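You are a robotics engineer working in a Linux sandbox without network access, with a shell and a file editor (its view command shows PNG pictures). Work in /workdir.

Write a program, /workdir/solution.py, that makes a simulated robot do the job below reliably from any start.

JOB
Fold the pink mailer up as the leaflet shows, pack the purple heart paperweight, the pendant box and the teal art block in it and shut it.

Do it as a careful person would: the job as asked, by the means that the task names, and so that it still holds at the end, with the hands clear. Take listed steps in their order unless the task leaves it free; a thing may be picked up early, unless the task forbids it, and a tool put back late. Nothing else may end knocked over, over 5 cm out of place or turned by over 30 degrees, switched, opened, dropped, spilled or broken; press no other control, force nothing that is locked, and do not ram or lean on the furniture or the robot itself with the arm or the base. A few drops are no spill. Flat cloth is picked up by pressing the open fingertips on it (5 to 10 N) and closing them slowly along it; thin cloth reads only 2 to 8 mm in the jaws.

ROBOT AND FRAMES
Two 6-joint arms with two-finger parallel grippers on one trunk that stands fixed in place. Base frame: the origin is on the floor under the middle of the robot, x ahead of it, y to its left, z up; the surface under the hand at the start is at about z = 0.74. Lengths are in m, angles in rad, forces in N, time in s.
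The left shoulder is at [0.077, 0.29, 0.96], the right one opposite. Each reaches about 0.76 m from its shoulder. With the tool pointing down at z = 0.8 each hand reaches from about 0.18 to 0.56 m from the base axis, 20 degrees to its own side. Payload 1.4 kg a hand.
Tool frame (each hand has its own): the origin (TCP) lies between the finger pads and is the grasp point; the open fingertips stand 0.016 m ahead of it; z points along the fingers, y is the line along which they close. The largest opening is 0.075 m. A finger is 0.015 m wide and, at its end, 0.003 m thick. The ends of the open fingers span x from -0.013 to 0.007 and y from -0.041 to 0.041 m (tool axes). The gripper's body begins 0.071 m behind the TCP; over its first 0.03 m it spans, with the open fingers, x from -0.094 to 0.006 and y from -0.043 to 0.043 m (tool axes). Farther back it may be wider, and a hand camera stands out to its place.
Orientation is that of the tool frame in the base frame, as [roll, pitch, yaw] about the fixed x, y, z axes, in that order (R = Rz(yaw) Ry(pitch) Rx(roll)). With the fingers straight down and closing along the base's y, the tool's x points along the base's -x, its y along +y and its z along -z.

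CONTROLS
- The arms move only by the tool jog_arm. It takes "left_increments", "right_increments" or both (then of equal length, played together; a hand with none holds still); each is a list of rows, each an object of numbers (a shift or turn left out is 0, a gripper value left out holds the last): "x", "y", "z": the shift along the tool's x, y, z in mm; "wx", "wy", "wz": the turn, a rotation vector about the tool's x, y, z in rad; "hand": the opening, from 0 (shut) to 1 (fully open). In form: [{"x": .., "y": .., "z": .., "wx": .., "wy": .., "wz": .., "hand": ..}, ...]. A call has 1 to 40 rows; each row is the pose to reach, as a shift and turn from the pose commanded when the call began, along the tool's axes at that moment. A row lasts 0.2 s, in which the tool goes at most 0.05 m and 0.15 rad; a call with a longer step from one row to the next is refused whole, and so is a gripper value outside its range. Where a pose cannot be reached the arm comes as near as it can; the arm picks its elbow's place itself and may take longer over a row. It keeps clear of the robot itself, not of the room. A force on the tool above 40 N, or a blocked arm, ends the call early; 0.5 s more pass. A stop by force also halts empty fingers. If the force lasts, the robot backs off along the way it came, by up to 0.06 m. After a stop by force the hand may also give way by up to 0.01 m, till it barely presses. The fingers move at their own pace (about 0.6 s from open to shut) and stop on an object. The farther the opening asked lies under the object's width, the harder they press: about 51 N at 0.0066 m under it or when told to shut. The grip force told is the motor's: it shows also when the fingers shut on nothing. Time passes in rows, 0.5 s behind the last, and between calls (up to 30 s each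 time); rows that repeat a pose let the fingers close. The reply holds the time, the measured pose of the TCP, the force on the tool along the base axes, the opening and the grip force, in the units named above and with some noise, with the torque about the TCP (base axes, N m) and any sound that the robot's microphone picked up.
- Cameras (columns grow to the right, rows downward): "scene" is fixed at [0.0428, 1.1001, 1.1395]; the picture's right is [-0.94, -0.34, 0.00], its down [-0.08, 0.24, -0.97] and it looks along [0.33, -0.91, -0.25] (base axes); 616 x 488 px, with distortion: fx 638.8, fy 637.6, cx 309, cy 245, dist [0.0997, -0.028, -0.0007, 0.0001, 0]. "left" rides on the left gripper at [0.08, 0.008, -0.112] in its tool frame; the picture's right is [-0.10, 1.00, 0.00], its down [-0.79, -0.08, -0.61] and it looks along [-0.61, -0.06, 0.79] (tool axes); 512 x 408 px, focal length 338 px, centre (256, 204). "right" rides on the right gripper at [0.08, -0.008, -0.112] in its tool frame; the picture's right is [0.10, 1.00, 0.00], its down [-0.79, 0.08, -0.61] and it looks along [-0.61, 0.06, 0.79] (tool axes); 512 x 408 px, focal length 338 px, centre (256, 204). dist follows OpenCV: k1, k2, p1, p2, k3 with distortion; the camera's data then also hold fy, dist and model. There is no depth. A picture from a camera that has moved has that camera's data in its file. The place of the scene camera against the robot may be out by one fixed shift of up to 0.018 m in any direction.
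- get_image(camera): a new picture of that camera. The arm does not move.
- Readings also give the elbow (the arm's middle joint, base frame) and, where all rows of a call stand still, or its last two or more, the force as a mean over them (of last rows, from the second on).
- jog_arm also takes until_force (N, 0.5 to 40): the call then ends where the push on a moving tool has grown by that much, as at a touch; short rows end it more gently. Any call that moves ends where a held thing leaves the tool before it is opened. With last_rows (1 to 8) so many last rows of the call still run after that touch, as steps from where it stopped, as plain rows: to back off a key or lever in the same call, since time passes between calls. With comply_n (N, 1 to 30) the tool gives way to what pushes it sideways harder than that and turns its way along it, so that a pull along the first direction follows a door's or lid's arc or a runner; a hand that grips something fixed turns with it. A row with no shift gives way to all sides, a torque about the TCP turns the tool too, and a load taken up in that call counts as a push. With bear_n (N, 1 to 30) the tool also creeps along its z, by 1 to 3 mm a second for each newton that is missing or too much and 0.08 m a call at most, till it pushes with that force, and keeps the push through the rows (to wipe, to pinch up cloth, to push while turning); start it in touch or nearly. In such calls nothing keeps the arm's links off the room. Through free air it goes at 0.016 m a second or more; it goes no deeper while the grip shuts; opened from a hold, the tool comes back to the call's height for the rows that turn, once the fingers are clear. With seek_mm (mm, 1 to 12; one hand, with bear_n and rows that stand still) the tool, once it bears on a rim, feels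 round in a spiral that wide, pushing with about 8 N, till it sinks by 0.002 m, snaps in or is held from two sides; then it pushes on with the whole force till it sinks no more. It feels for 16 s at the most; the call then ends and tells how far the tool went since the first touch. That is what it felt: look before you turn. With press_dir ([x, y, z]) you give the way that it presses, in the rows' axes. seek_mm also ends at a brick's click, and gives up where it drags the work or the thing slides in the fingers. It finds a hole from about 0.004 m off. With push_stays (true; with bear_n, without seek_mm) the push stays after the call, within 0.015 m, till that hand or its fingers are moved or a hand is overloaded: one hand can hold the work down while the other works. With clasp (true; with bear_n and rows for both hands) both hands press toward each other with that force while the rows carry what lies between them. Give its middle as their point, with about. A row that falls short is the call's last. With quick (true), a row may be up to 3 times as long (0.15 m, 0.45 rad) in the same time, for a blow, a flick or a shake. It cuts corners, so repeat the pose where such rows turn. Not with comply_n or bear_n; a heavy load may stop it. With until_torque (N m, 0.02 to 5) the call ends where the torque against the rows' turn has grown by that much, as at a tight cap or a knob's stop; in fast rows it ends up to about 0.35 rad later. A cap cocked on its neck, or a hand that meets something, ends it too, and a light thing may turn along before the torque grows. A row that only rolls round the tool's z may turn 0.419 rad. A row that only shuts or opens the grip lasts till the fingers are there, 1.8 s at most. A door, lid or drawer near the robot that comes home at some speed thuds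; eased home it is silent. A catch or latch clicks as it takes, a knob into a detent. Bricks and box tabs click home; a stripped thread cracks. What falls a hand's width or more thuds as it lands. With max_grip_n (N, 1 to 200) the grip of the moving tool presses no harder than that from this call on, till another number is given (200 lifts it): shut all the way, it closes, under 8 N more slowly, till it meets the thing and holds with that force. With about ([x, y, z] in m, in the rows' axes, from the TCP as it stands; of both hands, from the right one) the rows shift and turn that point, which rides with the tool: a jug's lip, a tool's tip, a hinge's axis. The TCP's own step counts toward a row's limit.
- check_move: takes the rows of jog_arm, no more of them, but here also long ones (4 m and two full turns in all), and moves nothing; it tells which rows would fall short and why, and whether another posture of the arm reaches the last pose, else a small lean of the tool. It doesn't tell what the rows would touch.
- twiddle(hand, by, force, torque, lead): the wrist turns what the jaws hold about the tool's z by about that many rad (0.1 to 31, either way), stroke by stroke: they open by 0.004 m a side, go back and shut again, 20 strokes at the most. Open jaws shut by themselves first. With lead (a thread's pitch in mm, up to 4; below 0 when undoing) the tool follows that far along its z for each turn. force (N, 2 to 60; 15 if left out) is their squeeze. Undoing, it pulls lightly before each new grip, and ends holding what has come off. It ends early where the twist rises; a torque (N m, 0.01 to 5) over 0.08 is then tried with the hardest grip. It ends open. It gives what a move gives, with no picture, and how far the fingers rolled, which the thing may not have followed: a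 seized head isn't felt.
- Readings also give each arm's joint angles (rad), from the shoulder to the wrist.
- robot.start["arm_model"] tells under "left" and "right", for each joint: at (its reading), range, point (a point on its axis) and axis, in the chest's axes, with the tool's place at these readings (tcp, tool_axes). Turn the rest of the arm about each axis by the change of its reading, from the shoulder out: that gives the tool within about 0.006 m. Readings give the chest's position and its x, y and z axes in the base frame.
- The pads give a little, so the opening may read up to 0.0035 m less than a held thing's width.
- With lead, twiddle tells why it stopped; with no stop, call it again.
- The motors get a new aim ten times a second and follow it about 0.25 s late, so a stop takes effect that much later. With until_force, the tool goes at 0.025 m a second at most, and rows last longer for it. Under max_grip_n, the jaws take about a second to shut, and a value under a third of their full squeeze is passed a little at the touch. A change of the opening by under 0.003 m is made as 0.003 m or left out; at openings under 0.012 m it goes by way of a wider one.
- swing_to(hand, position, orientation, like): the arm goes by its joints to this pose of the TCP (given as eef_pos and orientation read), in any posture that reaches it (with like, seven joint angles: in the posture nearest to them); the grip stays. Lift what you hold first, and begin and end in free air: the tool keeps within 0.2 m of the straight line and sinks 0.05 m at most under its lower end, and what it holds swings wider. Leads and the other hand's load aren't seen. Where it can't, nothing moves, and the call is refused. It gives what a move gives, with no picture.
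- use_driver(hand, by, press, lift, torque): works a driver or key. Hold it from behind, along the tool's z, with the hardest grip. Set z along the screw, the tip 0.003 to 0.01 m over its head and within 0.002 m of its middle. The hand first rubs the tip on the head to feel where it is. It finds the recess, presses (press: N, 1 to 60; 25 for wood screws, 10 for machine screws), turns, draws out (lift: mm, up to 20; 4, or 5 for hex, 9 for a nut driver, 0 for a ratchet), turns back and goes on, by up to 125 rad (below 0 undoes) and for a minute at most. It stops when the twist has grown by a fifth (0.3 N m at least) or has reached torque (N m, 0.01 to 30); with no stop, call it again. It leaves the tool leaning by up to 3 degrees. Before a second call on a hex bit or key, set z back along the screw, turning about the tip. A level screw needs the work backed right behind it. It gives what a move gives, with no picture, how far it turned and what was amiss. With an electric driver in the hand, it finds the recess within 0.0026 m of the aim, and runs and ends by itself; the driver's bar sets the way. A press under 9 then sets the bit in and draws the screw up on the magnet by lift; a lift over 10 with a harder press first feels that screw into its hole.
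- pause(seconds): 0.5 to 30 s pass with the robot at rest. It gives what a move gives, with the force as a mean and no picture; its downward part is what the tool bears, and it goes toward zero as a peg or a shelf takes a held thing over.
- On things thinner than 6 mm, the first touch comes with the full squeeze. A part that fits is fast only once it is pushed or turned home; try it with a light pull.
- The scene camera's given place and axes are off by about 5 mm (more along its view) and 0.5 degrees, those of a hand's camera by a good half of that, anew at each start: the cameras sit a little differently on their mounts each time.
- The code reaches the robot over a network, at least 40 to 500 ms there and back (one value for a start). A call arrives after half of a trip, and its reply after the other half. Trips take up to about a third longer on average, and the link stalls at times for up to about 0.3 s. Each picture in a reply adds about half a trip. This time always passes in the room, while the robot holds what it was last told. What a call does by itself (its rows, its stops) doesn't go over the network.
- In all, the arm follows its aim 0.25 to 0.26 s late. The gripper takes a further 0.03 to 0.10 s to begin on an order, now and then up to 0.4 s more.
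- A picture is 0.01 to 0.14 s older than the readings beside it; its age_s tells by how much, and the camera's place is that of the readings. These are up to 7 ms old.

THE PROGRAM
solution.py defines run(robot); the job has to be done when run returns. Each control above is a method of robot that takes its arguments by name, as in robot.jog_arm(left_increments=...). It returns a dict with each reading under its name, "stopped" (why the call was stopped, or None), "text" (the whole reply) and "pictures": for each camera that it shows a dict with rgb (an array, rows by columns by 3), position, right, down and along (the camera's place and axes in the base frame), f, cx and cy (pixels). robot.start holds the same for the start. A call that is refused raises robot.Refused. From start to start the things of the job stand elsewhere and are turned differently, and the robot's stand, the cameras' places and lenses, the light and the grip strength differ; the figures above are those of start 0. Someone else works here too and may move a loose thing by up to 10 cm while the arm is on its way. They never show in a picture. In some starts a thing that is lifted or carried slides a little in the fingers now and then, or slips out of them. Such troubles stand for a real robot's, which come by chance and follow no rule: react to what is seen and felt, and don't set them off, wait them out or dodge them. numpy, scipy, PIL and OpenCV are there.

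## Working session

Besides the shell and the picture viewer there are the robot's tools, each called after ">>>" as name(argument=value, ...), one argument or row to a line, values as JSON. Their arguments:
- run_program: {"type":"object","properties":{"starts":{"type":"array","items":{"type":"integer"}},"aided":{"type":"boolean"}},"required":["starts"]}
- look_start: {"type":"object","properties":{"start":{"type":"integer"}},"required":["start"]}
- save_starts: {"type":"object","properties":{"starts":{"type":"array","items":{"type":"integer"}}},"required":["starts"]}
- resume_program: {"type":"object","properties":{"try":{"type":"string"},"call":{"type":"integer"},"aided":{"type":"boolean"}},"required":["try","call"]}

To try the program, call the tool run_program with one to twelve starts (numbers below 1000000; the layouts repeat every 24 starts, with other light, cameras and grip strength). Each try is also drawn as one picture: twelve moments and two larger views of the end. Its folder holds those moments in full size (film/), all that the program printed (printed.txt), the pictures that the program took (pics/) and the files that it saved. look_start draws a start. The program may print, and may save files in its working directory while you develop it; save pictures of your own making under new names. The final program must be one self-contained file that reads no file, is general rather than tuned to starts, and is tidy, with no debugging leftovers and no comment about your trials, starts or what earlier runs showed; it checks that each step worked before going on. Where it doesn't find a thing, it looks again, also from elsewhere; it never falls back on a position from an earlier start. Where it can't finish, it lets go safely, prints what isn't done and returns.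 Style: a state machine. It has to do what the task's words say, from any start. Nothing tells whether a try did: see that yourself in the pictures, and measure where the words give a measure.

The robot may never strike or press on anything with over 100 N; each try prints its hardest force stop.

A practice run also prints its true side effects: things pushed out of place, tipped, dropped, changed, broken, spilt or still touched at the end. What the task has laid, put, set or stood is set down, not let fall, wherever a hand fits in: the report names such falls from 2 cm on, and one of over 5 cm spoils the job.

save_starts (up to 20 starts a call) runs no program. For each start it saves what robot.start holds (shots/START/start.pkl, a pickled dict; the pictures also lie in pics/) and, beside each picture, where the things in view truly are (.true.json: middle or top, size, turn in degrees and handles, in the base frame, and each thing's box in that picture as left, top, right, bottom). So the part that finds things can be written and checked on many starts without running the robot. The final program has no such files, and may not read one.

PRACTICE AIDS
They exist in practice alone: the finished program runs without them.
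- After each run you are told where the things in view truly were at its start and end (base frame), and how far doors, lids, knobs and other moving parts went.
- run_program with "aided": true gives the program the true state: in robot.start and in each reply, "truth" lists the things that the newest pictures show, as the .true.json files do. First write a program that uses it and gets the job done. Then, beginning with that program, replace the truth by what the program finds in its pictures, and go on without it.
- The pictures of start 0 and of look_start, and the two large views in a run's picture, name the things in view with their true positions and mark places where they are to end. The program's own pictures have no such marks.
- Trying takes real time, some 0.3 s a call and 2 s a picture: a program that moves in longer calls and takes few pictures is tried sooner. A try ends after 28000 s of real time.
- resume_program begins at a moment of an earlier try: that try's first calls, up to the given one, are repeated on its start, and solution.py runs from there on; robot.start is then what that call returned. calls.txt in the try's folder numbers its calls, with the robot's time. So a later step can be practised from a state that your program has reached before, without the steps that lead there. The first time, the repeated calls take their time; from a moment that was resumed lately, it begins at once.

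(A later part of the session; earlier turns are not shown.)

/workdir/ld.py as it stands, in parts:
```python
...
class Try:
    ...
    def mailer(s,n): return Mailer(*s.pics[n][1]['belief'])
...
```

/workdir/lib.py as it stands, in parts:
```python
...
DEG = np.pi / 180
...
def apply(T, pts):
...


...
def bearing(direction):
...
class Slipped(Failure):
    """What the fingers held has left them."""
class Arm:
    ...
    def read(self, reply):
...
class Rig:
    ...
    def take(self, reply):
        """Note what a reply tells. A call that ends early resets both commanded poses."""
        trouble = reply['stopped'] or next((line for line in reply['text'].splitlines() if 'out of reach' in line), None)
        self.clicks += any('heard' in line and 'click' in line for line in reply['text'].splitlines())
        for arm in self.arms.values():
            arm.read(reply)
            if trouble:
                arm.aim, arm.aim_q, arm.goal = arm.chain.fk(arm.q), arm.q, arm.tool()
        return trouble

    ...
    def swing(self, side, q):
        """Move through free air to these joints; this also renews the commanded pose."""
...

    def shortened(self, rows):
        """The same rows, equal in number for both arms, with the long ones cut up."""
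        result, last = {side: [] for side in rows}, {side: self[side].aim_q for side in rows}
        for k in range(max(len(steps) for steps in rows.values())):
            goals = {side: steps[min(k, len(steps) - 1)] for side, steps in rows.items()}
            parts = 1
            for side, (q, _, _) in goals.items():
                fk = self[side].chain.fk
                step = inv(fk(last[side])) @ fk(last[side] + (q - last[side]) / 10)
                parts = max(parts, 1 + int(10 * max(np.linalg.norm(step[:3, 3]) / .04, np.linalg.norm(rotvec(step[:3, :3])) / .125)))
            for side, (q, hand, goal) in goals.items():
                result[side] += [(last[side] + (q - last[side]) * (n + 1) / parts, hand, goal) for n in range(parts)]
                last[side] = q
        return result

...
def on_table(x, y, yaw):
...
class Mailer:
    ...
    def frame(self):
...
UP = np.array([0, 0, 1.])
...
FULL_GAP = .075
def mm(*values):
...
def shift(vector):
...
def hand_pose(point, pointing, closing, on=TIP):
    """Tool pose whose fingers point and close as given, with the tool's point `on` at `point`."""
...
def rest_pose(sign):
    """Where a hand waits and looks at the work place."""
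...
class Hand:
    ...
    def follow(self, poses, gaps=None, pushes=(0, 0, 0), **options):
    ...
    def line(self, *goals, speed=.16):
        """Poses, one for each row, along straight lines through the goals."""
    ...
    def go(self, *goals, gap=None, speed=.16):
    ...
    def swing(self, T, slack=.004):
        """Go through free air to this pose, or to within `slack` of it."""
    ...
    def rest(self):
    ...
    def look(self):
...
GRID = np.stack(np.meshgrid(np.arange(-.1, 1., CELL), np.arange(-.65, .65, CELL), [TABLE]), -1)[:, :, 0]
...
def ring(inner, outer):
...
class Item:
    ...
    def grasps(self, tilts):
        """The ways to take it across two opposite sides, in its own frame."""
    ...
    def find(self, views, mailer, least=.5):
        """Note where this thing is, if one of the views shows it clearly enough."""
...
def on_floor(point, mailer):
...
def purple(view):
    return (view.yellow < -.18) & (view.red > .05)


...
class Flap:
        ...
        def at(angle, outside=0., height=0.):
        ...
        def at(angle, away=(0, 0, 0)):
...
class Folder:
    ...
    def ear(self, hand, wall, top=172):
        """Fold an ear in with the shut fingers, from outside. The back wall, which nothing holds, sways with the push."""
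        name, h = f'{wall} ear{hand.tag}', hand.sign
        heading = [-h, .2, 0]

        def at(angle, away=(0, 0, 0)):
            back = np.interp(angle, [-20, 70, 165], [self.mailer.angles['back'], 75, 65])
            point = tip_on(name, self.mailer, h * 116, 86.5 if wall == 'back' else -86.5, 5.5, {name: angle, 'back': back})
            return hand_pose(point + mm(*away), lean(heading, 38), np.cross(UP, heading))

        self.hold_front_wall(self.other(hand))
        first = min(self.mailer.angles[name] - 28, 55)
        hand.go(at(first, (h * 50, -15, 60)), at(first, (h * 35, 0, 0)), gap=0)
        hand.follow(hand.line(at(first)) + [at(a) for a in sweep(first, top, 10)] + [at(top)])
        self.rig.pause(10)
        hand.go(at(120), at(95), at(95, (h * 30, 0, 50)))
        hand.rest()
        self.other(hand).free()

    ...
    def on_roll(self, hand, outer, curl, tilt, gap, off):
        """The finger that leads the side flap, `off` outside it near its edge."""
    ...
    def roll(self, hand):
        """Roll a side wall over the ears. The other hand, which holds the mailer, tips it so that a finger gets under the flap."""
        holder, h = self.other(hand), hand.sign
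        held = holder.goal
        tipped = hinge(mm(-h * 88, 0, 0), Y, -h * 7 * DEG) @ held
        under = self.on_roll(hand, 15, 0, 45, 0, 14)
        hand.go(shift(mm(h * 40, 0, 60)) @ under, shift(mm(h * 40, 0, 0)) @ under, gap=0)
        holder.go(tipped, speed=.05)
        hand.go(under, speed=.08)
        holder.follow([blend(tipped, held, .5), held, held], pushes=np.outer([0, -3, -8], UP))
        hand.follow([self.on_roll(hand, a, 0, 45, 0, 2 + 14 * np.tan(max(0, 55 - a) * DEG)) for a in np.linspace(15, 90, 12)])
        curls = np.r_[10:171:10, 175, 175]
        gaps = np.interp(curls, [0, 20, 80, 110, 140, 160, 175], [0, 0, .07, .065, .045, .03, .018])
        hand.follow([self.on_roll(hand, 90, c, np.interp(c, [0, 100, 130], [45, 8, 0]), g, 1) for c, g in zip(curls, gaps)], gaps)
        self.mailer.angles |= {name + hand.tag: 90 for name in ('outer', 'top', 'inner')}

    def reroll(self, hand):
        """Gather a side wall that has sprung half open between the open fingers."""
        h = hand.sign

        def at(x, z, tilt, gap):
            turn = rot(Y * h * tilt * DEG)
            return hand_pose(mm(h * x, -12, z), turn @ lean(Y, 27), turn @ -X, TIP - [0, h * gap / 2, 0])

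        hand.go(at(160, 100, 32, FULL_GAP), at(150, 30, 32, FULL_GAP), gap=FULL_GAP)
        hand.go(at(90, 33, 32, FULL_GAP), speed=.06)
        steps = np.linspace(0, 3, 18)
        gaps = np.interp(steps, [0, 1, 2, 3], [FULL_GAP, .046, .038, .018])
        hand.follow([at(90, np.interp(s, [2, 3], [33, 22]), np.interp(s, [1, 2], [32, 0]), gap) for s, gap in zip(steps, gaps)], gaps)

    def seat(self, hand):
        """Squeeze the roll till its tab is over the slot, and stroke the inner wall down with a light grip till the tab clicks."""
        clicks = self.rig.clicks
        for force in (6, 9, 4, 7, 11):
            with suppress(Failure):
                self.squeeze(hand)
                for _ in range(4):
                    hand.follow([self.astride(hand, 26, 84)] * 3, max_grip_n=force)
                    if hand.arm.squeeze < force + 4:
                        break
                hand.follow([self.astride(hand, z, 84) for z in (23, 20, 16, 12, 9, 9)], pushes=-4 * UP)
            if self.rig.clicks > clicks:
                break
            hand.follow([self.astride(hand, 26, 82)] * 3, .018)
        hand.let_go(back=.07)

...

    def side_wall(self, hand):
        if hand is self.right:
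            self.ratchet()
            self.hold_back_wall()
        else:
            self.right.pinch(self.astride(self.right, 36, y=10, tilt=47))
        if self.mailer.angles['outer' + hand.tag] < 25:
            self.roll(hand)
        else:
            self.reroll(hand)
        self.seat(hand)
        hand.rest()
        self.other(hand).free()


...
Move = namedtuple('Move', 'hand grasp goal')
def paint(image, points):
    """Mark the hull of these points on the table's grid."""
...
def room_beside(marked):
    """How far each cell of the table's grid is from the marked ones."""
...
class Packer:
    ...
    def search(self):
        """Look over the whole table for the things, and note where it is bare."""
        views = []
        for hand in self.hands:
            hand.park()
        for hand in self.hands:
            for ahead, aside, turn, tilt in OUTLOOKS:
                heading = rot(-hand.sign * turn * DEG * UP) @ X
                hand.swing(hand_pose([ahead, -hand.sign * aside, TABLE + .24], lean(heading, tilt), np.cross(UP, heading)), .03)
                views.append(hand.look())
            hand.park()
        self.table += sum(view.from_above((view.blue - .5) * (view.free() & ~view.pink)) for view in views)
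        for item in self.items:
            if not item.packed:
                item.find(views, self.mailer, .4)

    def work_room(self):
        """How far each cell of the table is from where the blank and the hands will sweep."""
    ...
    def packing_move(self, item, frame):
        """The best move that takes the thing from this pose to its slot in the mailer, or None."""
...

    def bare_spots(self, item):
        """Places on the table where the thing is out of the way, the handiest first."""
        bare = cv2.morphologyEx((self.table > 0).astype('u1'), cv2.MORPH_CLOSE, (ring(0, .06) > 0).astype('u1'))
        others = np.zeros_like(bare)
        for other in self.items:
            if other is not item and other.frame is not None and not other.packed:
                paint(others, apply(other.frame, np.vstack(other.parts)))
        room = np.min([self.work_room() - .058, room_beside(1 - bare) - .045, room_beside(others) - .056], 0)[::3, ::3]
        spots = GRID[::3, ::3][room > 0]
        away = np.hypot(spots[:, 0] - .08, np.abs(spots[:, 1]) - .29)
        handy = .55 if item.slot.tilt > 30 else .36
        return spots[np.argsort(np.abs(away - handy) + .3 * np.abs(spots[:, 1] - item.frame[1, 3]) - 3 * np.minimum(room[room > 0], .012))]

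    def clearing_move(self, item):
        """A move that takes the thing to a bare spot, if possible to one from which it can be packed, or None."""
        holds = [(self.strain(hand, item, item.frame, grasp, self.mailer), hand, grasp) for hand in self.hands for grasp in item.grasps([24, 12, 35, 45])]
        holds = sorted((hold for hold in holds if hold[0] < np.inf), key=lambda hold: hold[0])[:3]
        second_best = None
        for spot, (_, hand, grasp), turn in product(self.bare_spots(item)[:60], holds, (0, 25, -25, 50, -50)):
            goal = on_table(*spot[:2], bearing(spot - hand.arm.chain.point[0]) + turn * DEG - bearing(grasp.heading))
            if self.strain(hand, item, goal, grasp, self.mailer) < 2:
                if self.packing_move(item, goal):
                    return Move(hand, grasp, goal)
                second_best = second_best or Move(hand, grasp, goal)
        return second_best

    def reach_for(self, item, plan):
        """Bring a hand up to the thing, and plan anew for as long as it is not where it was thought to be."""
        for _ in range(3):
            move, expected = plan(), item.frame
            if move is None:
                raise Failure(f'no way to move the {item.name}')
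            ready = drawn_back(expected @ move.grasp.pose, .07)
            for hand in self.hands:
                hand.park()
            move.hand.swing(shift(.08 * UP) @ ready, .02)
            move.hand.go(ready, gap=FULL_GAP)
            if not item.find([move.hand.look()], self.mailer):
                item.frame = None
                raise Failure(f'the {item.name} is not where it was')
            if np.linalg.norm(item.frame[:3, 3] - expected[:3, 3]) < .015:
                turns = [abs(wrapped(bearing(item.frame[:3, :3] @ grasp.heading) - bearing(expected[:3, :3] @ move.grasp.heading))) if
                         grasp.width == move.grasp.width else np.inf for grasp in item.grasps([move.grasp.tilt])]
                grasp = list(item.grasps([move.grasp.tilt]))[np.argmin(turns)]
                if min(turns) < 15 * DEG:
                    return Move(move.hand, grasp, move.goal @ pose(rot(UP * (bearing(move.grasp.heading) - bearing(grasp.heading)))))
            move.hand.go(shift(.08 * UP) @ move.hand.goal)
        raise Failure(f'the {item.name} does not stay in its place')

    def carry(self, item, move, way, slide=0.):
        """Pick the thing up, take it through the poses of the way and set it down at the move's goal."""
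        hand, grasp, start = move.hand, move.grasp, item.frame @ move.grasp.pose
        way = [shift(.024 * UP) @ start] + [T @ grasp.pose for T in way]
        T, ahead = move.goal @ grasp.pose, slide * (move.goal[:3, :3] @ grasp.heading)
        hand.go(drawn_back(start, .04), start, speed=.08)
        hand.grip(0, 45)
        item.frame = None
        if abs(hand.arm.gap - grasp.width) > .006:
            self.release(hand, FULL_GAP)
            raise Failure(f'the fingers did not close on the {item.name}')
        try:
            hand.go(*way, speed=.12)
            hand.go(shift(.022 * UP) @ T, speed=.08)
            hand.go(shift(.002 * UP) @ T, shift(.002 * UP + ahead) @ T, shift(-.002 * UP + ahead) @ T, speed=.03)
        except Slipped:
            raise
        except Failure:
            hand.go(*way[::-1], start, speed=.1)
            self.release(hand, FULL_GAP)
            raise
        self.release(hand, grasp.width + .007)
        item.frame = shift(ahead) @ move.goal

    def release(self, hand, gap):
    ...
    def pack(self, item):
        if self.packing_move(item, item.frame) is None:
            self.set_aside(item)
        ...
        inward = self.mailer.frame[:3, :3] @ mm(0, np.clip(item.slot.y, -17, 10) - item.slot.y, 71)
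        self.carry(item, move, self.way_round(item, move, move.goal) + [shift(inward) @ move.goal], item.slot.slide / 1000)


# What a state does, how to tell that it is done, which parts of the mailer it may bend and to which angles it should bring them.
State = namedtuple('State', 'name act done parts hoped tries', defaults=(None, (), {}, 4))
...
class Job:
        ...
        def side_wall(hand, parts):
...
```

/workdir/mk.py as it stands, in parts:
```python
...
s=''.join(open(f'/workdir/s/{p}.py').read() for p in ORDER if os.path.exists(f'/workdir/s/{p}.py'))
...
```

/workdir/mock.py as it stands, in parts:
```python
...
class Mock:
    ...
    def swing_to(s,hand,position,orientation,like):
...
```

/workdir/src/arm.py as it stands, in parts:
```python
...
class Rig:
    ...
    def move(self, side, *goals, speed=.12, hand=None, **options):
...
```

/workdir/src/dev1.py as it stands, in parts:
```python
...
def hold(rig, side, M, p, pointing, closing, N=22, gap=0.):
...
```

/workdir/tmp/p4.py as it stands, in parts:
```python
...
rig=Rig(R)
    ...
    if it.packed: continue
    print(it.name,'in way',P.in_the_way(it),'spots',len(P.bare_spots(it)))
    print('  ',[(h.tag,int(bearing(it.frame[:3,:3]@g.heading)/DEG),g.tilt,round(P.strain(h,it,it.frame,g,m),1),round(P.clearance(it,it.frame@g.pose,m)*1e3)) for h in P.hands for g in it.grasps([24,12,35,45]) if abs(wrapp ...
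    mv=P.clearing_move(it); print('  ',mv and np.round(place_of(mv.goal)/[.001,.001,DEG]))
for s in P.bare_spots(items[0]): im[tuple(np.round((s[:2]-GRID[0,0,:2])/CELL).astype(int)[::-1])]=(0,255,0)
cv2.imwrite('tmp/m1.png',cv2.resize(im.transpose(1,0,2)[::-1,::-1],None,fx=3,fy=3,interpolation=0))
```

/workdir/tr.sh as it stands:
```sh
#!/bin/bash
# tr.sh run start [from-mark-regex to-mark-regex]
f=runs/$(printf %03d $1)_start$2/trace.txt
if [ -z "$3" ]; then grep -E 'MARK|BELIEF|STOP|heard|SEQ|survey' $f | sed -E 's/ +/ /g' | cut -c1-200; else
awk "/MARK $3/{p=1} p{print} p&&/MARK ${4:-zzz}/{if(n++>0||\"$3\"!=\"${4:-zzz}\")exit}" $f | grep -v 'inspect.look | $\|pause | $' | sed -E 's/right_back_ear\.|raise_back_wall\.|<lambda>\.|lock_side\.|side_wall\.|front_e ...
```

View /workdir/tmp/m1.png

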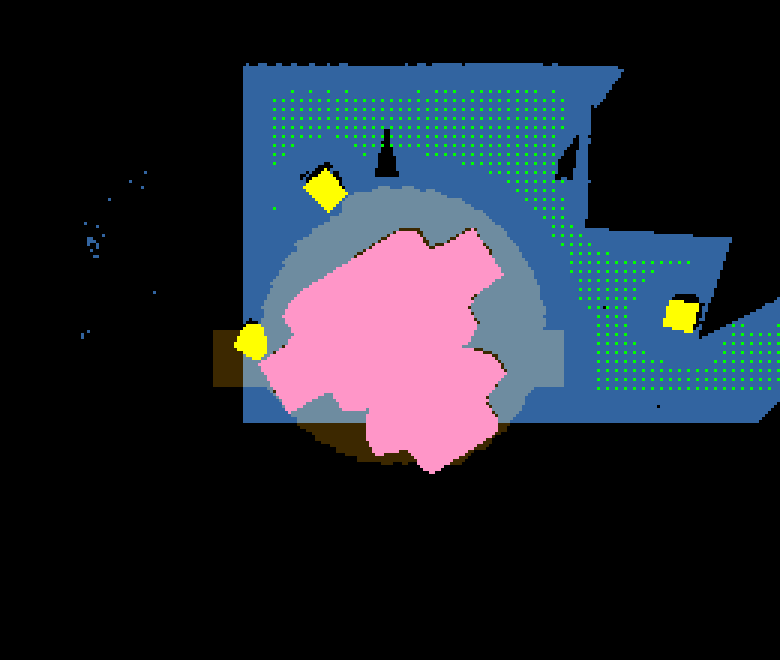

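```bash
cd /workdir
cat > tmp/ed.py <<'E'
def sub(f, a, b, n=1):
    p=f'/workdir/s/{f}.py' if '/' not in f else '/workdir/'+f; s=open(p).read(); assert s.count(a)>=1, (f,a); assert n==0 or s.count(a)==n, (f,a,s.count(a)); open(p,'w').write(s.replace(a,b))
def between(f, a, b, new):
    p=f'/workdir/s/{f}.py'; s=open(p).read(); i=s.index(a); j=s.index(b,i) if b else len(s); open(p,'w').write(s[:i]+new+s[j:])
E
cat > tmp/e.py <<'E'
from tmp.ed import *
sub('arm','''            if trouble:
                raise Slipped(trouble)''','''            if trouble:
                self.renew()
                raise Slipped(trouble)''')
sub('arm','''    def shortened(self''','''    def renew(self):
        """After a stop the commanded poses are known only roughly: command the present ones."""
        for side, arm in self.arms.items():
            with suppress(Failure):
                self.swing(side, arm.q)

    def shortened(self''')
sub('fold','''        hand.follow([self.on_roll(hand, 90, c, np.interp(c, [0, 100, 130], [45, 8, 0]), g, 1) for c, g in zip(curls, gaps)], gaps)
''','''        with suppress(Slipped):  # the inner wall may snap in ahead of the finger
            hand.follow([self.on_roll(hand, 90, c, np.interp(c, [0, 100, 130], [45, 8, 0]), g, 1) for c, g in zip(curls, gaps)], gaps)
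''')
sub('fold','''        hand.follow([at(90, np.interp(s, [2, 3], [33, 22]), np.interp(s, [1, 2], [32, 0]), gap) for s, gap in zip(steps, gaps)], gaps)
''','''        with suppress(Slipped):
            hand.follow([at(90, np.interp(s, [2, 3], [33, 22]), np.interp(s, [1, 2], [32, 0]), gap) for s, gap in zip(steps, gaps)], gaps)
''')
sub('fold','''    def seat(self, hand):''','''    def seat(self, hand, clicks):''')
sub('fold','''        clicks = self.rig.clicks
        for force''','''        for force''')
sub('fold','''    def side_wall(self, hand):
''','''    def side_wall(self, hand):
        clicks = self.rig.clicks
''')
sub('fold','self.seat(hand)','self.seat(hand, clicks)')
sub('fold','''        first = min(self.mailer.angles[name] - 28, 55)
        hand.go(at(first, (h * 50, -15, 60)), at(first, (h * 35, 0, 0)), gap=0)
        hand.follow(hand.line(at(first)) +''','''        first, wide = min(self.mailer.angles[name] - 28, 55), -14 * (wall == 'front')
        hand.go(at(first, (h * 50, wide - 15, 60)), at(first, (h * 35, wide, 0)), gap=0)
        hand.follow(hand.line(at(first, (0, wide, 0)), at(first)) +''')
sub('items','(view.yellow < -.18) & (view.red > .05)','(view.yellow < -.18) & (view.red > .05) & (view.red + view.yellow < .4)')
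between('pack','    def bare_spots(','    def reach_for(','''    def bare_spots(self, item):
        """Places on the table where the thing is out of the way, and how much room each has to spare."""
        bare = cv2.morphologyEx((self.table > 0).astype('u1'), cv2.MORPH_CLOSE, (ring(0, .06) > 0).astype('u1'))
        others = np.zeros_like(bare)
        for other in self.items:
            if other is not item and other.frame is not None and not other.packed:
                paint(others, apply(other.frame, np.vstack(other.parts)))
        room = np.min([self.work_room() - .056, room_beside(1 - bare) - .042, room_beside(others) - .056], 0)[::2, ::2]
        return GRID[::2, ::2][room > 0], room[room > 0]

    def clearing_move(self, item):
        """A move that takes the thing to a bare spot, if possible to one from which it can be packed, or None."""
        def handiest(hand, tilt):
            return min(((self.strain(hand, item, item.frame, grasp, self.mailer), hand, grasp) for grasp in item.grasps([tilt])), key=lambda hold: hold[0])

        spots, room = self.bare_spots(item)
        second_best = None
        for strain, hand, grasp in sorted((handiest(hand, tilt) for hand in self.hands for tilt in (24, 12, 45)), key=lambda hold: hold[0]):
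            shoulder = hand.arm.chain.point[0]
            away = np.linalg.norm((spots - shoulder)[:, :2], axis=1)
            order = np.argsort(np.abs(away - (.55 if item.slot.tilt > 30 else .36)) + .3 * np.abs(spots[:, 1] - item.frame[1, 3]) - 3 * np.minimum(room, .012))
            for spot, turn in product(spots[order][:90:3] if strain < np.inf else [], (0, 25, -25, 50, -50)):
                goal = on_table(*spot[:2], bearing(spot - shoulder) + turn * DEG - bearing(grasp.heading))
                if self.strain(hand, item, goal, grasp, self.mailer) < 2:
                    if self.packing_move(item, goal):
                        return Move(hand, grasp, goal)
                    second_best = second_best or Move(hand, grasp, goal)
        return second_best

''')
sub('pack','''            hand.go(shift(.022 * UP) @ T, speed=.08)
            hand.go(shift(.002 * UP) @ T, shift(.002 * UP + ahead) @ T, shift(-.002 * UP + ahead) @ T, speed=.03)
''','''            hand.go(shift(.022 * UP) @ T, speed=.08)
''')
sub('pack','''            raise
        self.release(hand, grasp.width + .007)
''','''            raise
        with suppress(Failure):  # it is let go where it meets something
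            hand.follow(hand.line(shift(.002 * UP) @ T, shift(.002 * UP + ahead) @ T, speed=.025), until_force=12)
            hand.go(shift(-.002 * UP + ahead) @ T)
        self.release(hand, grasp.width + .007)
''')
sub('pack','''item.slot.slide / 1000)
''','''item.slot.slide / 1000)
        move.hand.rest()
        self.note([self.peek(move.hand)], [item])
''')
sub('pack','''        for item in self.items:
            if not item.packed:
                item.find(views, self.mailer, .4)
''','''        if self.mailer.angles['outerL'] > 70:
            views += [self.peek(hand) for hand in self.hands]
        self.note(views, [item for item in self.items if not item.packed])

    def peek(self, hand):
        """A view of the floor of the folded mailer."""
        heading = -hand.sign * X
        hand.swing(rest_pose(hand.sign))
        hand.go(self.mailer.frame @ hand_pose(mm(hand.sign * 100, -15, 215), -UP, np.cross(UP, heading)), gap=FULL_GAP)
        view = hand.look()
        hand.rest()
        return view

    def note(self, views, items):
        for item in items:
            if not item.find(views, self.mailer, .36):
                item.frame = None
            item.packed = item.frame is not None and self.mailer.angles['outerL'] > 70 and on_floor(item.frame[:3, 3], self.mailer)
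''')
sub('job','''            if not item.packed:
                item.packed = item.find(views, self.mailer, .55) and 'L' in self.clicked and on_floor(item.frame[:3, 3], self.mailer)
''','''            if not item.packed:
                item.find(views, self.mailer, .6)
''')
E
./py tmp/e.py && ./py mk.py lib && sed -i 's/len(P.bare_spots(it))/len(P.bare_spots(it)[0])/; s/in P.bare_spots(items\[0\]):/in P.bare_spots(items[0])[0]:/' tmp/p4.py && ./py tmp/p4.py 71 14 move_heart1 | cut -c1-100; cat tmp/p1.py
```

```text
purple heart paperweight in way True spots 1118
   [('L', -33, 24, np.float64(0.9), 1), ('L', -33, 12, np.float64(1.3), 1), ('L', -33, 35, np.float6
   [630. 200. 170.]
pendant box in way True spots 1210
   [('L', 44, 24, inf, 67), ('L', 44, 12, inf, 94), ('L', 44, 35, inf, 40), ('L', 44, 45, inf, 14), 
   [650. 190.  79.]
teal art block in way False spots 1321
   [('R', -101, 24, inf, 178), ('R', -101, 12, inf, 209), ('R', -101, 35, inf, 155), ('R', -101, 45,
   [ 370. -480.   60.]
from lib import *
import pickle,json,time,sys
from multiprocessing import Pool
cv2.setNumThreads(1)
def setup(k):
    class R: pass
    R.start=pickle.load(open(f'/workdir/shots/{k}/start.pkl','rb')); T={}
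    for c in ('scene','left','right'):
        for t in json.load(open(f'/workdir/shots/{k}/pics/000_{c}.true.json'))['things']: T.setdefault(t['name'],t)
    rig=Rig(R); m=T['pink mailer']; M=Mailer([*m['centre'][:2],m['yaw']*DEG]); I=make_items()
    for it,o in zip(I,(45,90,0)): t=T[it.name]; it.frame=on_table(*t['centre'][:2],(t['yaw']+o)*DEG)
    P=Packer(rig,M,I); P.table[:]=1.*((GRID[...,0]>.28)&(GRID[...,0]<.8)&(GRID[...,1]<.30)&~((GRID[...,0]>.5)&(GRID[...,1]<-.17)))
    return P
def one(k):
    P=setup(k); s=f'{k:2d}'; t0=time.time()
    for it in P.items:
        if not P.in_the_way(it) and P.packing_move(it,it.frame): s+=f' | {it.name[:4]} stays'; continue
        m=P.clearing_move(it)
        if m is None: s+=f' | {it.name[:4]} NONE spots={len(P.bare_spots(it))} best={min(P.strain(h,it,it.frame,g,P.mailer) for h in P.hands for g in it.grasps([24,12,35,45])):.1f}'; continue
        s+=f' | {it.name[:4]} {m.hand.side[0]} t{m.grasp.tilt} s{P.strain(m.hand,it,it.frame,m.grasp,P.mailer):.1f} >{m.goal[0,3]:.2f},{m.goal[1,3]:.2f} h{bearing(m.goal[:3,:3]@m.grasp.heading)/DEG:.0f}'+('' if P.packing_move(it,m.goal) else ' LATER'); it.frame=m.goal
    return s+f' {time.time()-t0:.1f}s'
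if __name__=='__main__':
  with Pool(2) as p:
    for s in p.imap(one,range(24)): print(s)
```

```bash
cd /workdir && sed -i 's/len(P.bare_spots(it))/len(P.bare_spots(it)[0])/' tmp/p1.py && ./py tmp/p1.py && ./py mk.py j1
```

```text
 0 | purp l t24 s0.0 >0.51,0.25 h-6 | pend l t45 s0.5 >0.60,0.20 h15 | teal stays 0.2s
 1 | purp l t24 s0.0 >0.52,0.25 h-6 | pend l t24 s0.0 >0.61,0.20 h15 | teal r t24 s0.0 >0.42,-0.36 h-9 0.3s
 2 | purp l t24 s0.0 >0.51,0.25 h-6 | pend l t24 s0.0 >0.60,0.20 h14 | teal r t24 s0.0 >0.41,-0.36 h-10 0.3s
 3 | purp r t45 s0.7 >0.41,-0.36 h-10 | pend l t24 s0.0 >0.61,0.24 h-6 | teal r t24 s0.0 >0.39,-0.45 h-24 0.2s
 4 | purp l t24 s0.0 >0.51,0.25 h-6 | pend stays | teal r t24 s0.5 >0.41,-0.36 h-10 0.1s
 5 | purp l t24 s0.5 >0.51,0.25 h-6 | pend l t24 s0.0 >0.60,0.20 h15 | teal r t24 s0.0 >0.41,-0.36 h-10 0.2s
 6 | purp stays | pend l t24 s0.0 >0.60,0.20 h14 | teal stays 0.1s
 7 | purp l t24 s0.0 >0.60,0.23 h-7 | pend stays | teal r t24 s0.2 >0.41,-0.36 h-10 0.3s
 8 | purp l t24 s0.0 >0.51,0.25 h-6 | pend l t45 s0.5 >0.60,0.20 h15 | teal stays 0.2s
 9 | purp l t24 s0.0 >0.51,0.25 h-6 | pend stays | teal r t24 s0.0 >0.42,-0.36 h-9 0.2s
10 | purp l t24 s0.0 >0.64,0.18 h-12 | pend l t24 s0.0 >0.57,0.25 h19 | teal stays 0.1s
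11 | purp l t24 s0.0 >0.58,0.25 h-5 | pend l t24 s0.0 >0.64,0.18 h-12 | teal r t24 s0.0 >0.41,-0.36 h-10 0.2s
12 | purp l t24 s0.7 >0.51,0.25 h-6 | pend l t24 s0.0 >0.60,0.20 h15 | teal stays 0.2s
13 | purp l t24 s0.0 >0.51,0.25 h-6 | pend stays | teal stays 0.1s
14 | purp l t24 s0.0 >0.54,0.25 h-6 | pend l t45 s0.6 >0.63,0.21 h-9 | teal stays 0.2s
15 | purp stays | pend l t24 s0.0 >0.51,0.25 h-6 | teal stays 1.4s
16 | purp stays | pend l t45 s0.5 >0.60,0.20 h-10 | teal stays 0.2s
17 | purp l t24 s0.0 >0.60,0.24 h-6 | pend l t24 s0.0 >0.51,0.25 h19 | teal r t24 s0.0 >0.42,-0.36 h-9 0.5s
18 | purp l t24 s0.0 >0.51,0.25 h-6 | pend stays | teal r t24 s0.0 >0.42,-0.36 h-9 0.1s
19 | purp stays | pend l t24 s0.0 >0.60,0.19 h-12 | teal stays 0.1s
20 | purp l t45 s0.5 >0.60,0.20 h-10 | pend l t24 s0.0 >0.52,0.23 h16 | teal stays 1.1s
21 | purp r t24 s0.0 >0.35,-0.51 h-36 | pend l t24 s0.0 >0.60,0.20 h15 | teal stays 0.2s
22 | purp stays | pend l t24 s0.0 >0.61,0.24 h19 | teal r t24 s0.0 >0.42,-0.36 h-9 0.2s
23 | purp l t24 s0.0 >0.51,0.25 h-6 | pend l t24 s0.0 >0.60,0.20 h15 | teal stays 0.3s
```

>>> run_program(
  starts=[1,5,14,2],
  aided=true,
)

```text
start 1: the program ran to its end; ended at 752 s after 379 calls; force stops 0; side effects: none; picture: runs/072_start1/film.png
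truly, at the start (base frame, m): pink mailer middle [0.47, -0.022, 0.741], turned -97.0 degrees; purple heart paperweight middle [0.373, 0.234, 0.748], turned 162.0 degrees; pink mailer inside top [0.474, -0.023, 0.743], turned -97.0 degrees; pendant box middle [0.624, 0.162, 0.748], turned 97.0 degrees; teal art block middle [0.36, -0.284, 0.748], turned 119.0 degrees; pink mailer right front ear middle [0.378, -0.119, 0.741], turned to -0.0 degrees (shut 90.0, open 0.0); pink mailer left front ear middle [0.405, 0.094, 0.741], turned to -0.0 degrees (shut 90.0, open 0.0); pink mailer front wall middle [0.39, -0.012, 0.741], turned to 0.0 degrees (shut 90.0, open 0.0); pink mailer right outer wall middle [0.455, -0.139, 0.741], turned to -0.0 degrees (shut 90.0, open 0.0); pink mailer right wall top middle [0.451, -0.171, 0.741], turned to -0.0 degrees (shut 90.0, open 0.0); pink mailer right inner wall middle [0.447, -0.202, 0.741], turned to -0.0 degrees (shut 90.0, open 0.0); pink mailer left outer wall middle [0.484, 0.094, 0.741], turned to -0.0 degrees (shut 90.0, open 0.0); pink mailer left wall top middle [0.488, 0.126, 0.741], turned to -0.0 degrees (shut 90.0, open 0.0); pink mailer left inner wall middle [0.492, 0.158, 0.741], turned to -0.0 degrees (shut 90.0, open 0.0); pink mailer right back ear middle [0.535, -0.139, 0.741], turned to 0.0 degrees (shut 90.0, open 0.0); pink mailer back wall middle [0.55, -0.032, 0.741], turned to -0.0 degrees (shut 90.0, open 0.0)
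truly, at the end (base frame, m): pink mailer middle [0.423, 0.002, 0.741], turned -95.0 degrees; purple heart paperweight middle [0.401, 0.042, 0.751], turned -140.0 degrees; pink mailer inside top [0.427, 0.002, 0.743], turned -95.0 degrees; pendant box middle [0.44, -0.022, 0.751], turned 175.0 degrees; teal art block middle [0.414, -0.362, 0.748], turned 80.0 degrees; pink mailer right lid wing middle [0.467, -0.1, 0.85], turned to 0.1 degrees (shut 90.0, open 0.0); pink mailer left lid wing middle [0.484, 0.096, 0.85], turned to 0.0 degrees (shut 90.0, open 0.0); pink mailer left wall top middle [0.43, 0.087, 0.8], turned to 83.7 degrees (shut 90.0, open 0.0); pink mailer right wall top middle [0.416, -0.083, 0.8], turned to 79.8 degrees (shut 90.0, open 0.0); pink mailer tuck flap middle [0.477, -0.002, 0.925], turned to -0.0 degrees (shut 90.0, open 0.0); pink mailer left outer wall middle [0.43, 0.09, 0.771], turned to 89.5 degrees (shut 90.0, open 0.0); pink mailer right outer wall middle [0.415, -0.086, 0.771], turned to 89.6 degrees (shut 90.0, open 0.0); pink mailer left inner wall middle [0.43, 0.083, 0.772], turned to 95.5 degrees (shut 90.0, open 0.0); pink mailer right inner wall middle [0.416, -0.079, 0.773], turned to 99.4 degrees (shut 90.0, open 0.0); pink mailer lid middle [0.476, -0.002, 0.849], turned to -0.3 degrees (shut 90.0, open 0.0); pink mailer left back ear middle [0.459, 0.085, 0.769], turned to 89.4 degrees (shut 90.0, open 0.0)
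truly, parts that move: pink mailer right front ear turns from 90 (shut) to 0 (open) degrees: -0 at the start, -8.6 to 158 on the way, 89.5 at the end; pink mailer left front ear turns from 90 (shut) to 0 (open) degrees: -0 at the start, -8.6 to 158.6 on the way, 89.4 at the end; pink mailer front wall turns from 90 (shut) to 0 (open) degrees: 0 at the start, 0 to 138.9 on the way, 89.6 at the end; pink mailer right outer wall turns from 90 (shut) to 0 (open) degrees: -0 at the start, -0.1 to 90.3 on the way, 89.6 at the end; pink mailer right wall top turns from 90 (shut) to 0 (open) degrees: -0 at the start, -0 to 86.2 on the way, 79.8 at the end; pink mailer right inner wall turns from 90 (shut) to 0 (open) degrees: -0 at the start, -0 to 109.8 on the way, 99.4 at the end; pink mailer left outer wall turns from 90 (shut) to 0 (open) degrees: -0 at the start, -0.1 to 90 on the way, 89.5 at the end; pink mailer left wall top turns from 90 (shut) to 0 (open) degrees: -0 at the start, -0 to 87.9 on the way, 83.7 at the end
Trying to pack the pendant box: no way to move the pendant box
Trying to pack the pendant box: no way to move the pendant box
Trying to pack the pendant box: no way to move the pendant box
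Stopped: could not pack the pendant box. Not done: pack the pendant box; pack the teal art block; fold the right wing in; fold the left wing in; fold the tuck flap; shut the lid

start 5: the program ran to its end; ended at 591 s after 337 calls; force stops 0; side effects: none; picture: runs/072_start5/film.png
truly, at the start (base frame, m): pink mailer middle [0.28, 0.03, 0.741], turned -96.0 degrees; purple heart paperweight middle [0.25, 0.289, 0.748], turned 17.0 degrees; pink mailer inside top [0.284, 0.029, 0.743], turned -96.0 degrees; pendant box middle [0.528, 0.16, 0.748], turned -102.0 degrees; teal art block middle [0.398, -0.298, 0.748], turned -91.0 degrees; pink mailer right back ear middle [0.347, -0.086, 0.741], turned to 0.0 degrees (shut 90.0, open 0.0); pink mailer right wall top middle [0.264, -0.119, 0.741], turned to -0.0 degrees (shut 90.0, open 0.0); pink mailer left wall top middle [0.297, 0.179, 0.741], turned to -0.0 degrees (shut 90.0, open 0.0); pink mailer left inner wall middle [0.3, 0.21, 0.741], turned to -0.0 degrees (shut 90.0, open 0.0); pink mailer right outer wall middle [0.268, -0.087, 0.741], turned to -0.0 degrees (shut 90.0, open 0.0); pink mailer right inner wall middle [0.261, -0.151, 0.741], turned to -0.0 degrees (shut 90.0, open 0.0); pink mailer left back ear middle [0.371, 0.128, 0.741], turned to 0.0 degrees (shut 90.0, open 0.0); pink mailer left outer wall middle [0.293, 0.146, 0.741], turned to -0.0 degrees (shut 90.0, open 0.0); pink mailer right lid wing middle [0.428, -0.085, 0.741], turned to 0.0 degrees (shut 90.0, open 0.0); pink mailer left lid wing middle [0.45, 0.11, 0.741], turned to 0.0 degrees (shut 90.0, open 0.0); pink mailer left front ear middle [0.213, 0.145, 0.741], turned to -0.0 degrees (shut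 90.0, open 0.0)
truly, at the end (base frame, m): pink mailer middle [0.416, 0.009, 0.741], turned -93.0 degrees; purple heart paperweight middle [0.25, 0.289, 0.748], turned 17.0 degrees; pink mailer inside top [0.42, 0.009, 0.743], turned -93.0 degrees; pendant box middle [0.602, 0.199, 0.748], turned -76.0 degrees; teal art block middle [0.413, -0.358, 0.748], turned -100.0 degrees; pink mailer right wall top middle [0.411, -0.076, 0.8], turned to 81.2 degrees (shut 90.0, open 0.0); pink mailer right front ear middle [0.382, -0.074, 0.77], turned to 89.4 degrees (shut 90.0, open 0.0); pink mailer front wall middle [0.364, 0.012, 0.77], turned to 88.4 degrees (shut 90.0, open 0.0); pink mailer right inner wall middle [0.412, -0.072, 0.772], turned to 98.0 degrees (shut 90.0, open 0.0); pink mailer right outer wall middle [0.411, -0.079, 0.771], turned to 89.6 degrees (shut 90.0, open 0.0); pink mailer right lid wing middle [0.463, -0.091, 0.85], turned to 0.1 degrees (shut 90.0, open 0.0); pink mailer tuck flap middle [0.469, 0.006, 0.925], turned to 0.0 degrees (shut 90.0, open 0.0); pink mailer lid middle [0.468, 0.006, 0.849], turned to -0.6 degrees (shut 90.0, open 0.0); pink mailer left front ear middle [0.391, 0.094, 0.77], turned to 94.2 degrees (shut 90.0, open 0.0); pink mailer back wall middle [0.467, 0.007, 0.771], turned to 90.0 degrees (shut 90.0, open 0.0); pink mailer left lid wing middle [0.473, 0.104, 0.85], turned to 0.2 degrees (shut 90.0, open 0.0)
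truly, parts that move: pink mailer right back ear turns from 90 (shut) to 0 (open) degrees: 0 at the start, -0.1 to 136.4 on the way, 89.4 at the end; pink mailer right wall top turns from 90 (shut) to 0 (open) degrees: -0 at the start, -0 to 82 on the way, 81.2 at the end; pink mailer left wall top turns from 90 (shut) to 0 (open) degrees: -0 at the start, -0 to -0 on the way, -0 at the end; pink mailer left inner wall turns from 90 (shut) to 0 (open) degrees: -0 at the start, -0 to -0 on the way, -0 at the end; pink mailer right outer wall turns from 90 (shut) to 0 (open) degrees: -0 at the start, -0 to 90 on the way, 89.6 at the end; pink mailer right inner wall turns from 90 (shut) to 0 (open) degrees: -0 at the start, -0 to 109.8 on the way, 98 at the end; pink mailer left back ear turns from 90 (shut) to 0 (open) degrees: 0 at the start, -0.1 to 166.5 on the way, 90.4 at the end; pink mailer left outer wall turns from 90 (shut) to 0 (open) degrees: -0 at the start, -0 to 5.8 on the way, 0.8 at the end
STOP 96 set_aside.carry stopped in row 6 (right hand): the held thing left the tool; the commanded pose is now the
Trying to move the teal art block out of the way: stopped in row 6 (right hand): the held thing left the tool; the commanded pose is now the measured one
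STOP 305 lock_side.side_wall.roll stopped in row 19 (right hand): the held thing left the tool; the commanded pose is now th
Trying to move the pendant box out of the way: the pendant box is not where it was
Stopped: right hand out of reach, approached as far as the arm can: row 8 (row 8: the arm would meet the other arm; short by 0.017 m and 0.087 rad). Not done: roll the left side wall over; pack the purple heart paperweight; pack the pendant box; pack the teal art block; fold the right wing in; fold the left wing in; fold the tuck flap; shut the lid

start 14: the program ran to its end; ended at 846 s after 486 calls; force stops 0; side effects: none; picture: runs/072_start14/film.png
truly, at the start (base frame, m): pink mailer middle [0.467, 0.013, 0.741], turned 123.0 degrees; purple heart paperweight middle [0.429, 0.232, 0.748], turned -171.0 degrees; pink mailer inside top [0.463, 0.011, 0.743], turned 123.0 degrees; pendant box middle [0.684, 0.107, 0.748], turned 132.0 degrees; teal art block middle [0.471, -0.484, 0.748], turned 168.0 degrees; pink mailer left lid wing middle [0.385, -0.156, 0.741], turned to 0.0 degrees (shut 90.0, open 0.0); pink mailer right back ear middle [0.342, 0.061, 0.741], turned to 0.0 degrees (shut 90.0, open 0.0); pink mailer right inner wall middle [0.369, 0.166, 0.741], turned to 0.0 degrees (shut 90.0, open 0.0); pink mailer right wall top middle [0.386, 0.139, 0.741], turned to -0.0 degrees (shut 90.0, open 0.0); pink mailer right outer wall middle [0.403, 0.112, 0.741], turned to -0.0 degrees (shut 90.0, open 0.0); pink mailer lid middle [0.332, -0.073, 0.741], turned to -0.0 degrees (shut 90.0, open 0.0); pink mailer tuck flap middle [0.269, -0.113, 0.741], turned to -0.0 degrees (shut 90.0, open 0.0); pink mailer left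 back ear middle [0.458, -0.12, 0.741], turned to 0.0 degrees (shut 90.0, open 0.0); pink mailer right lid wing middle [0.279, 0.009, 0.741], turned to 0.0 degrees (shut 90.0, open 0.0); pink mailer back wall middle [0.399, -0.03, 0.741], turned to -0.0 degrees (shut 90.0, open 0.0); pink mailer right front ear middle [0.475, 0.146, 0.741], turned to -0.0 degrees (shut 90.0, open 0.0)
truly, at the end (base frame, m): pink mailer middle [0.334, -0.13, 0.741], turned -33.0 degrees; purple heart paperweight middle [0.293, -0.112, 0.751], turned -171.0 degrees; pink mailer inside top [0.337, -0.127, 0.743], turned -33.0 degrees; pendant box middle [0.455, -0.01, 0.748], turned 175.0 degrees; teal art block middle [0.471, -0.484, 0.748], turned 168.0 degrees; pink mailer tuck flap middle [0.36, -0.091, 0.925], turned to 0.3 degrees (shut 90.0, open 0.0); pink mailer lid middle [0.361, -0.089, 0.849], turned to 1.5 degrees (shut 90.0, open 0.0); pink mailer right lid wing middle [0.443, -0.142, 0.85], turned to 0.1 degrees (shut 90.0, open 0.0); pink mailer right wall top middle [0.406, -0.176, 0.8], turned to 78.2 degrees (shut 90.0, open 0.0); pink mailer left lid wing middle [0.279, -0.035, 0.85], turned to 0.5 degrees (shut 90.0, open 0.0); pink mailer front wall middle [0.306, -0.173, 0.77], turned to 89.4 degrees (shut 90.0, open 0.0); pink mailer left wall top middle [0.263, -0.083, 0.8], turned to 79.4 degrees (shut 90.0, open 0.0); pink mailer right inner wall middle [0.403, -0.174, 0.773], turned to 100.9 degrees (shut 90.0, open 0.0); pink mailer right outer wall middle [0.409, -0.178, 0.771], turned to 89.6 degrees (shut 90.0, open 0.0); pink mailer back wall middle [0.362, -0.087, 0.771], turned to 90.6 degrees (shut 90.0, open 0.0); pink mailer left inner wall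 middle [0.266, -0.085, 0.773], turned to 99.8 degrees (shut 90.0, open 0.0)
truly, parts that move: pink mailer left lid wing turns from 90 (shut) to 0 (open) degrees: 0 at the start, 0 to 0.6 on the way, 0.5 at the end; pink mailer right back ear turns from 90 (shut) to 0 (open) degrees: 0 at the start, -0.1 to 136.6 on the way, 89.5 at the end; pink mailer right inner wall turns from 90 (shut) to 0 (open) degrees: 0 at the start, 0 to 111.1 on the way, 100.9 at the end; pink mailer right wall top turns from 90 (shut) to 0 (open) degrees: -0 at the start, -0.1 to 80.3 on the way, 78.2 at the end; pink mailer right outer wall turns from 90 (shut) to 0 (open) degrees: -0 at the start, -0 to 90.3 on the way, 89.6 at the end; pink mailer lid turns from 90 (shut) to 0 (open) degrees: -0 at the start, -3.1 to 1.5 on the way, 1.5 at the end; pink mailer tuck flap turns from 90 (shut) to 0 (open) degrees: -0 at the start, -0 to 0.4 on the way, 0.3 at the end; pink mailer left back ear turns from 90 (shut) to 0 (open) degrees: 0 at the start, 0 to 167.9 on the way, 89.6 at the end
STOP 80 set_aside.carry stopped in row 8 (left hand): the held thing left the tool; the commanded pose is now the 
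Trying to move the purple heart paperweight out of the way: stopped in row 8 (left hand): the held thing left the tool; the commanded pose is now the measured one
STOP 331 lock_side.side_wall.roll stopped in row 19 (right hand): the held thing left the tool; the commanded pose is now th
Trying to roll the left side wall over: left hand out of reach, approached as far as the arm can: row 1 (row 1: the arm can't take that pose from this posture; short by 0.0 m and 0.07 rad)
Trying to slide the mailer back to the work place: the right hand cannot reach [ 0.366 -0.213  0.875]
Trying to slide the mailer back to the work place: the right hand cannot reach [ 0.367 -0.213  0.875]
Trying to slide the mailer back to the work place: the right hand cannot reach [ 0.367 -0.213  0.875]
Trying to slide the mailer back to the work place: the right hand cannot reach [ 0.366 -0.213  0.875]
Trying to slide the mailer back to the work place: the right hand cannot reach [ 0.367 -0.213  0.875]
Trying to slide the mailer back to the work place: the right hand cannot reach [ 0.367 -0.213  0.875]
Stopped: could not slide the mailer back to the work place. Not done: pack the pendant box; pack the teal art block; fold the right wing in; fold the left wing in; fold the tuck flap; shut the lid

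start 2: the program ran to its end; ended at 619 s after 312 calls; force stops 0; side effects: none; picture: runs/072_start2/film.png
truly, at the start (base frame, m): pink mailer middle [0.328, -0.011, 0.741], turned -105.0 degrees; purple heart paperweight middle [0.401, 0.273, 0.748], turned 40.0 degrees; pink mailer inside top [0.332, -0.012, 0.743], turned -105.0 degrees; pendant box middle [0.573, 0.104, 0.748], turned -58.0 degrees; teal art block middle [0.355, -0.29, 0.748], turned -56.0 degrees; pink mailer left front ear middle [0.279, 0.112, 0.741], turned to -0.0 degrees (shut 90.0, open 0.0); pink mailer left outer wall middle [0.358, 0.102, 0.741], turned to -0.0 degrees (shut 90.0, open 0.0); pink mailer left wall top middle [0.366, 0.134, 0.741], turned to -0.0 degrees (shut 90.0, open 0.0); pink mailer left inner wall middle [0.374, 0.164, 0.741], turned to -0.0 degrees (shut 90.0, open 0.0); pink mailer right wall top middle [0.291, -0.156, 0.741], turned to -0.0 degrees (shut 90.0, open 0.0); pink mailer right outer wall middle [0.299, -0.125, 0.741], turned to -0.0 degrees (shut 90.0, open 0.0); pink mailer right inner wall middle [0.283, -0.187, 0.741], turned to -0.0 degrees (shut 90.0, open 0.0); pink mailer front wall middle [0.251, 0.009, 0.741], turned to 0.0 degrees (shut 90.0, open 0.0); pink mailer left back ear middle [0.432, 0.073, 0.741], turned to 0.0 degrees (shut 90.0, open 0.0); pink mailer right back ear middle [0.378, -0.135, 0.741], turned to 0.0 degrees (shut 90.0, open 0.0); pink mailer back wall middle [0.406, -0.032, 0.741], turned to -0.0 degrees (shut 90.0, open 0.0)
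truly, at the end (base frame, m): pink mailer middle [0.419, 0.003, 0.741], turned -95.0 degrees; pink mailer inside top [0.423, 0.003, 0.743], turned -95.0 degrees; teal art block middle [0.403, -0.361, 0.748], turned -100.0 degrees; pink mailer right wall top middle [0.412, -0.082, 0.8], turned to 83.3 degrees (shut 90.0, open 0.0); pink mailer right front ear middle [0.382, -0.079, 0.77], turned to 89.4 degrees (shut 90.0, open 0.0); pink mailer front wall middle [0.367, 0.007, 0.77], turned to 88.4 degrees (shut 90.0, open 0.0); pink mailer right inner wall middle [0.412, -0.078, 0.772], turned to 95.9 degrees (shut 90.0, open 0.0); pink mailer right outer wall middle [0.411, -0.085, 0.771], turned to 89.5 degrees (shut 90.0, open 0.0); pink mailer right lid wing middle [0.462, -0.099, 0.85], turned to 0.1 degrees (shut 90.0, open 0.0); pink mailer tuck flap middle [0.471, -0.001, 0.925], turned to -0.0 degrees (shut 90.0, open 0.0); pink mailer lid middle [0.47, -0.001, 0.849], turned to -0.7 degrees (shut 90.0, open 0.0); pink mailer back wall middle [0.47, -0.001, 0.771], turned to 90.4 degrees (shut 90.0, open 0.0); pink mailer left lid wing middle [0.478, 0.097, 0.85], turned to 0.1 degrees (shut 90.0, open 0.0); pink mailer left back ear middle [0.455, 0.085, 0.769], turned to 89.8 degrees (shut 90.0, open 0.0); pink mailer left outer wall middle [0.429, 0.12, 0.742], turned to 0.9 degrees (shut 90.0, open 0.0); pink mailer left inner wall middle [0.434, 0.184, 0.743], turned to -0.0 degrees (shut 90.0, open 0.0)
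truly, parts that move: pink mailer left front ear turns from 90 (shut) to 0 (open) degrees: -0 at the start, -13.5 to 158.5 on the way, 94.6 at the end; pink mailer left outer wall turns from 90 (shut) to 0 (open) degrees: -0 at the start, -0.1 to 6.4 on the way, 0.9 at the end; pink mailer left wall top turns from 90 (shut) to 0 (open) degrees: -0 at the start, -0 to 0.4 on the way, 0.3 at the end; pink mailer left inner wall turns from 90 (shut) to 0 (open) degrees: -0 at the start, -0 to -0 on the way, -0 at the end; pink mailer right wall top turns from 90 (shut) to 0 (open) degrees: -0 at the start, -0 to 84.5 on the way, 83.3 at the end; pink mailer right outer wall turns from 90 (shut) to 0 (open) degrees: -0 at the start, -0 to 90.4 on the way, 89.5 at the end; pink mailer right inner wall turns from 90 (shut) to 0 (open) degrees: -0 at the start, -0 to 110.1 on the way, 95.9 at the end; pink mailer front wall turns from 90 (shut) to 0 (open) degrees: 0 at the start, 0 to 141.3 on the way, 88.4 at the end
Trying to move the pendant box out of the way: the pendant box is not where it was
Stopped: right hand out of reach, approached as far as the arm can: row 8 (row 8: the arm would meet the other arm; short by 0.012 m and 0.052 rad). Not done: roll the left side wall over; pack the purple heart paperweight; pack the pendant box; pack the teal art block; fold the right wing in; fold the left wing in; fold the tuck flap; shut the lid
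```

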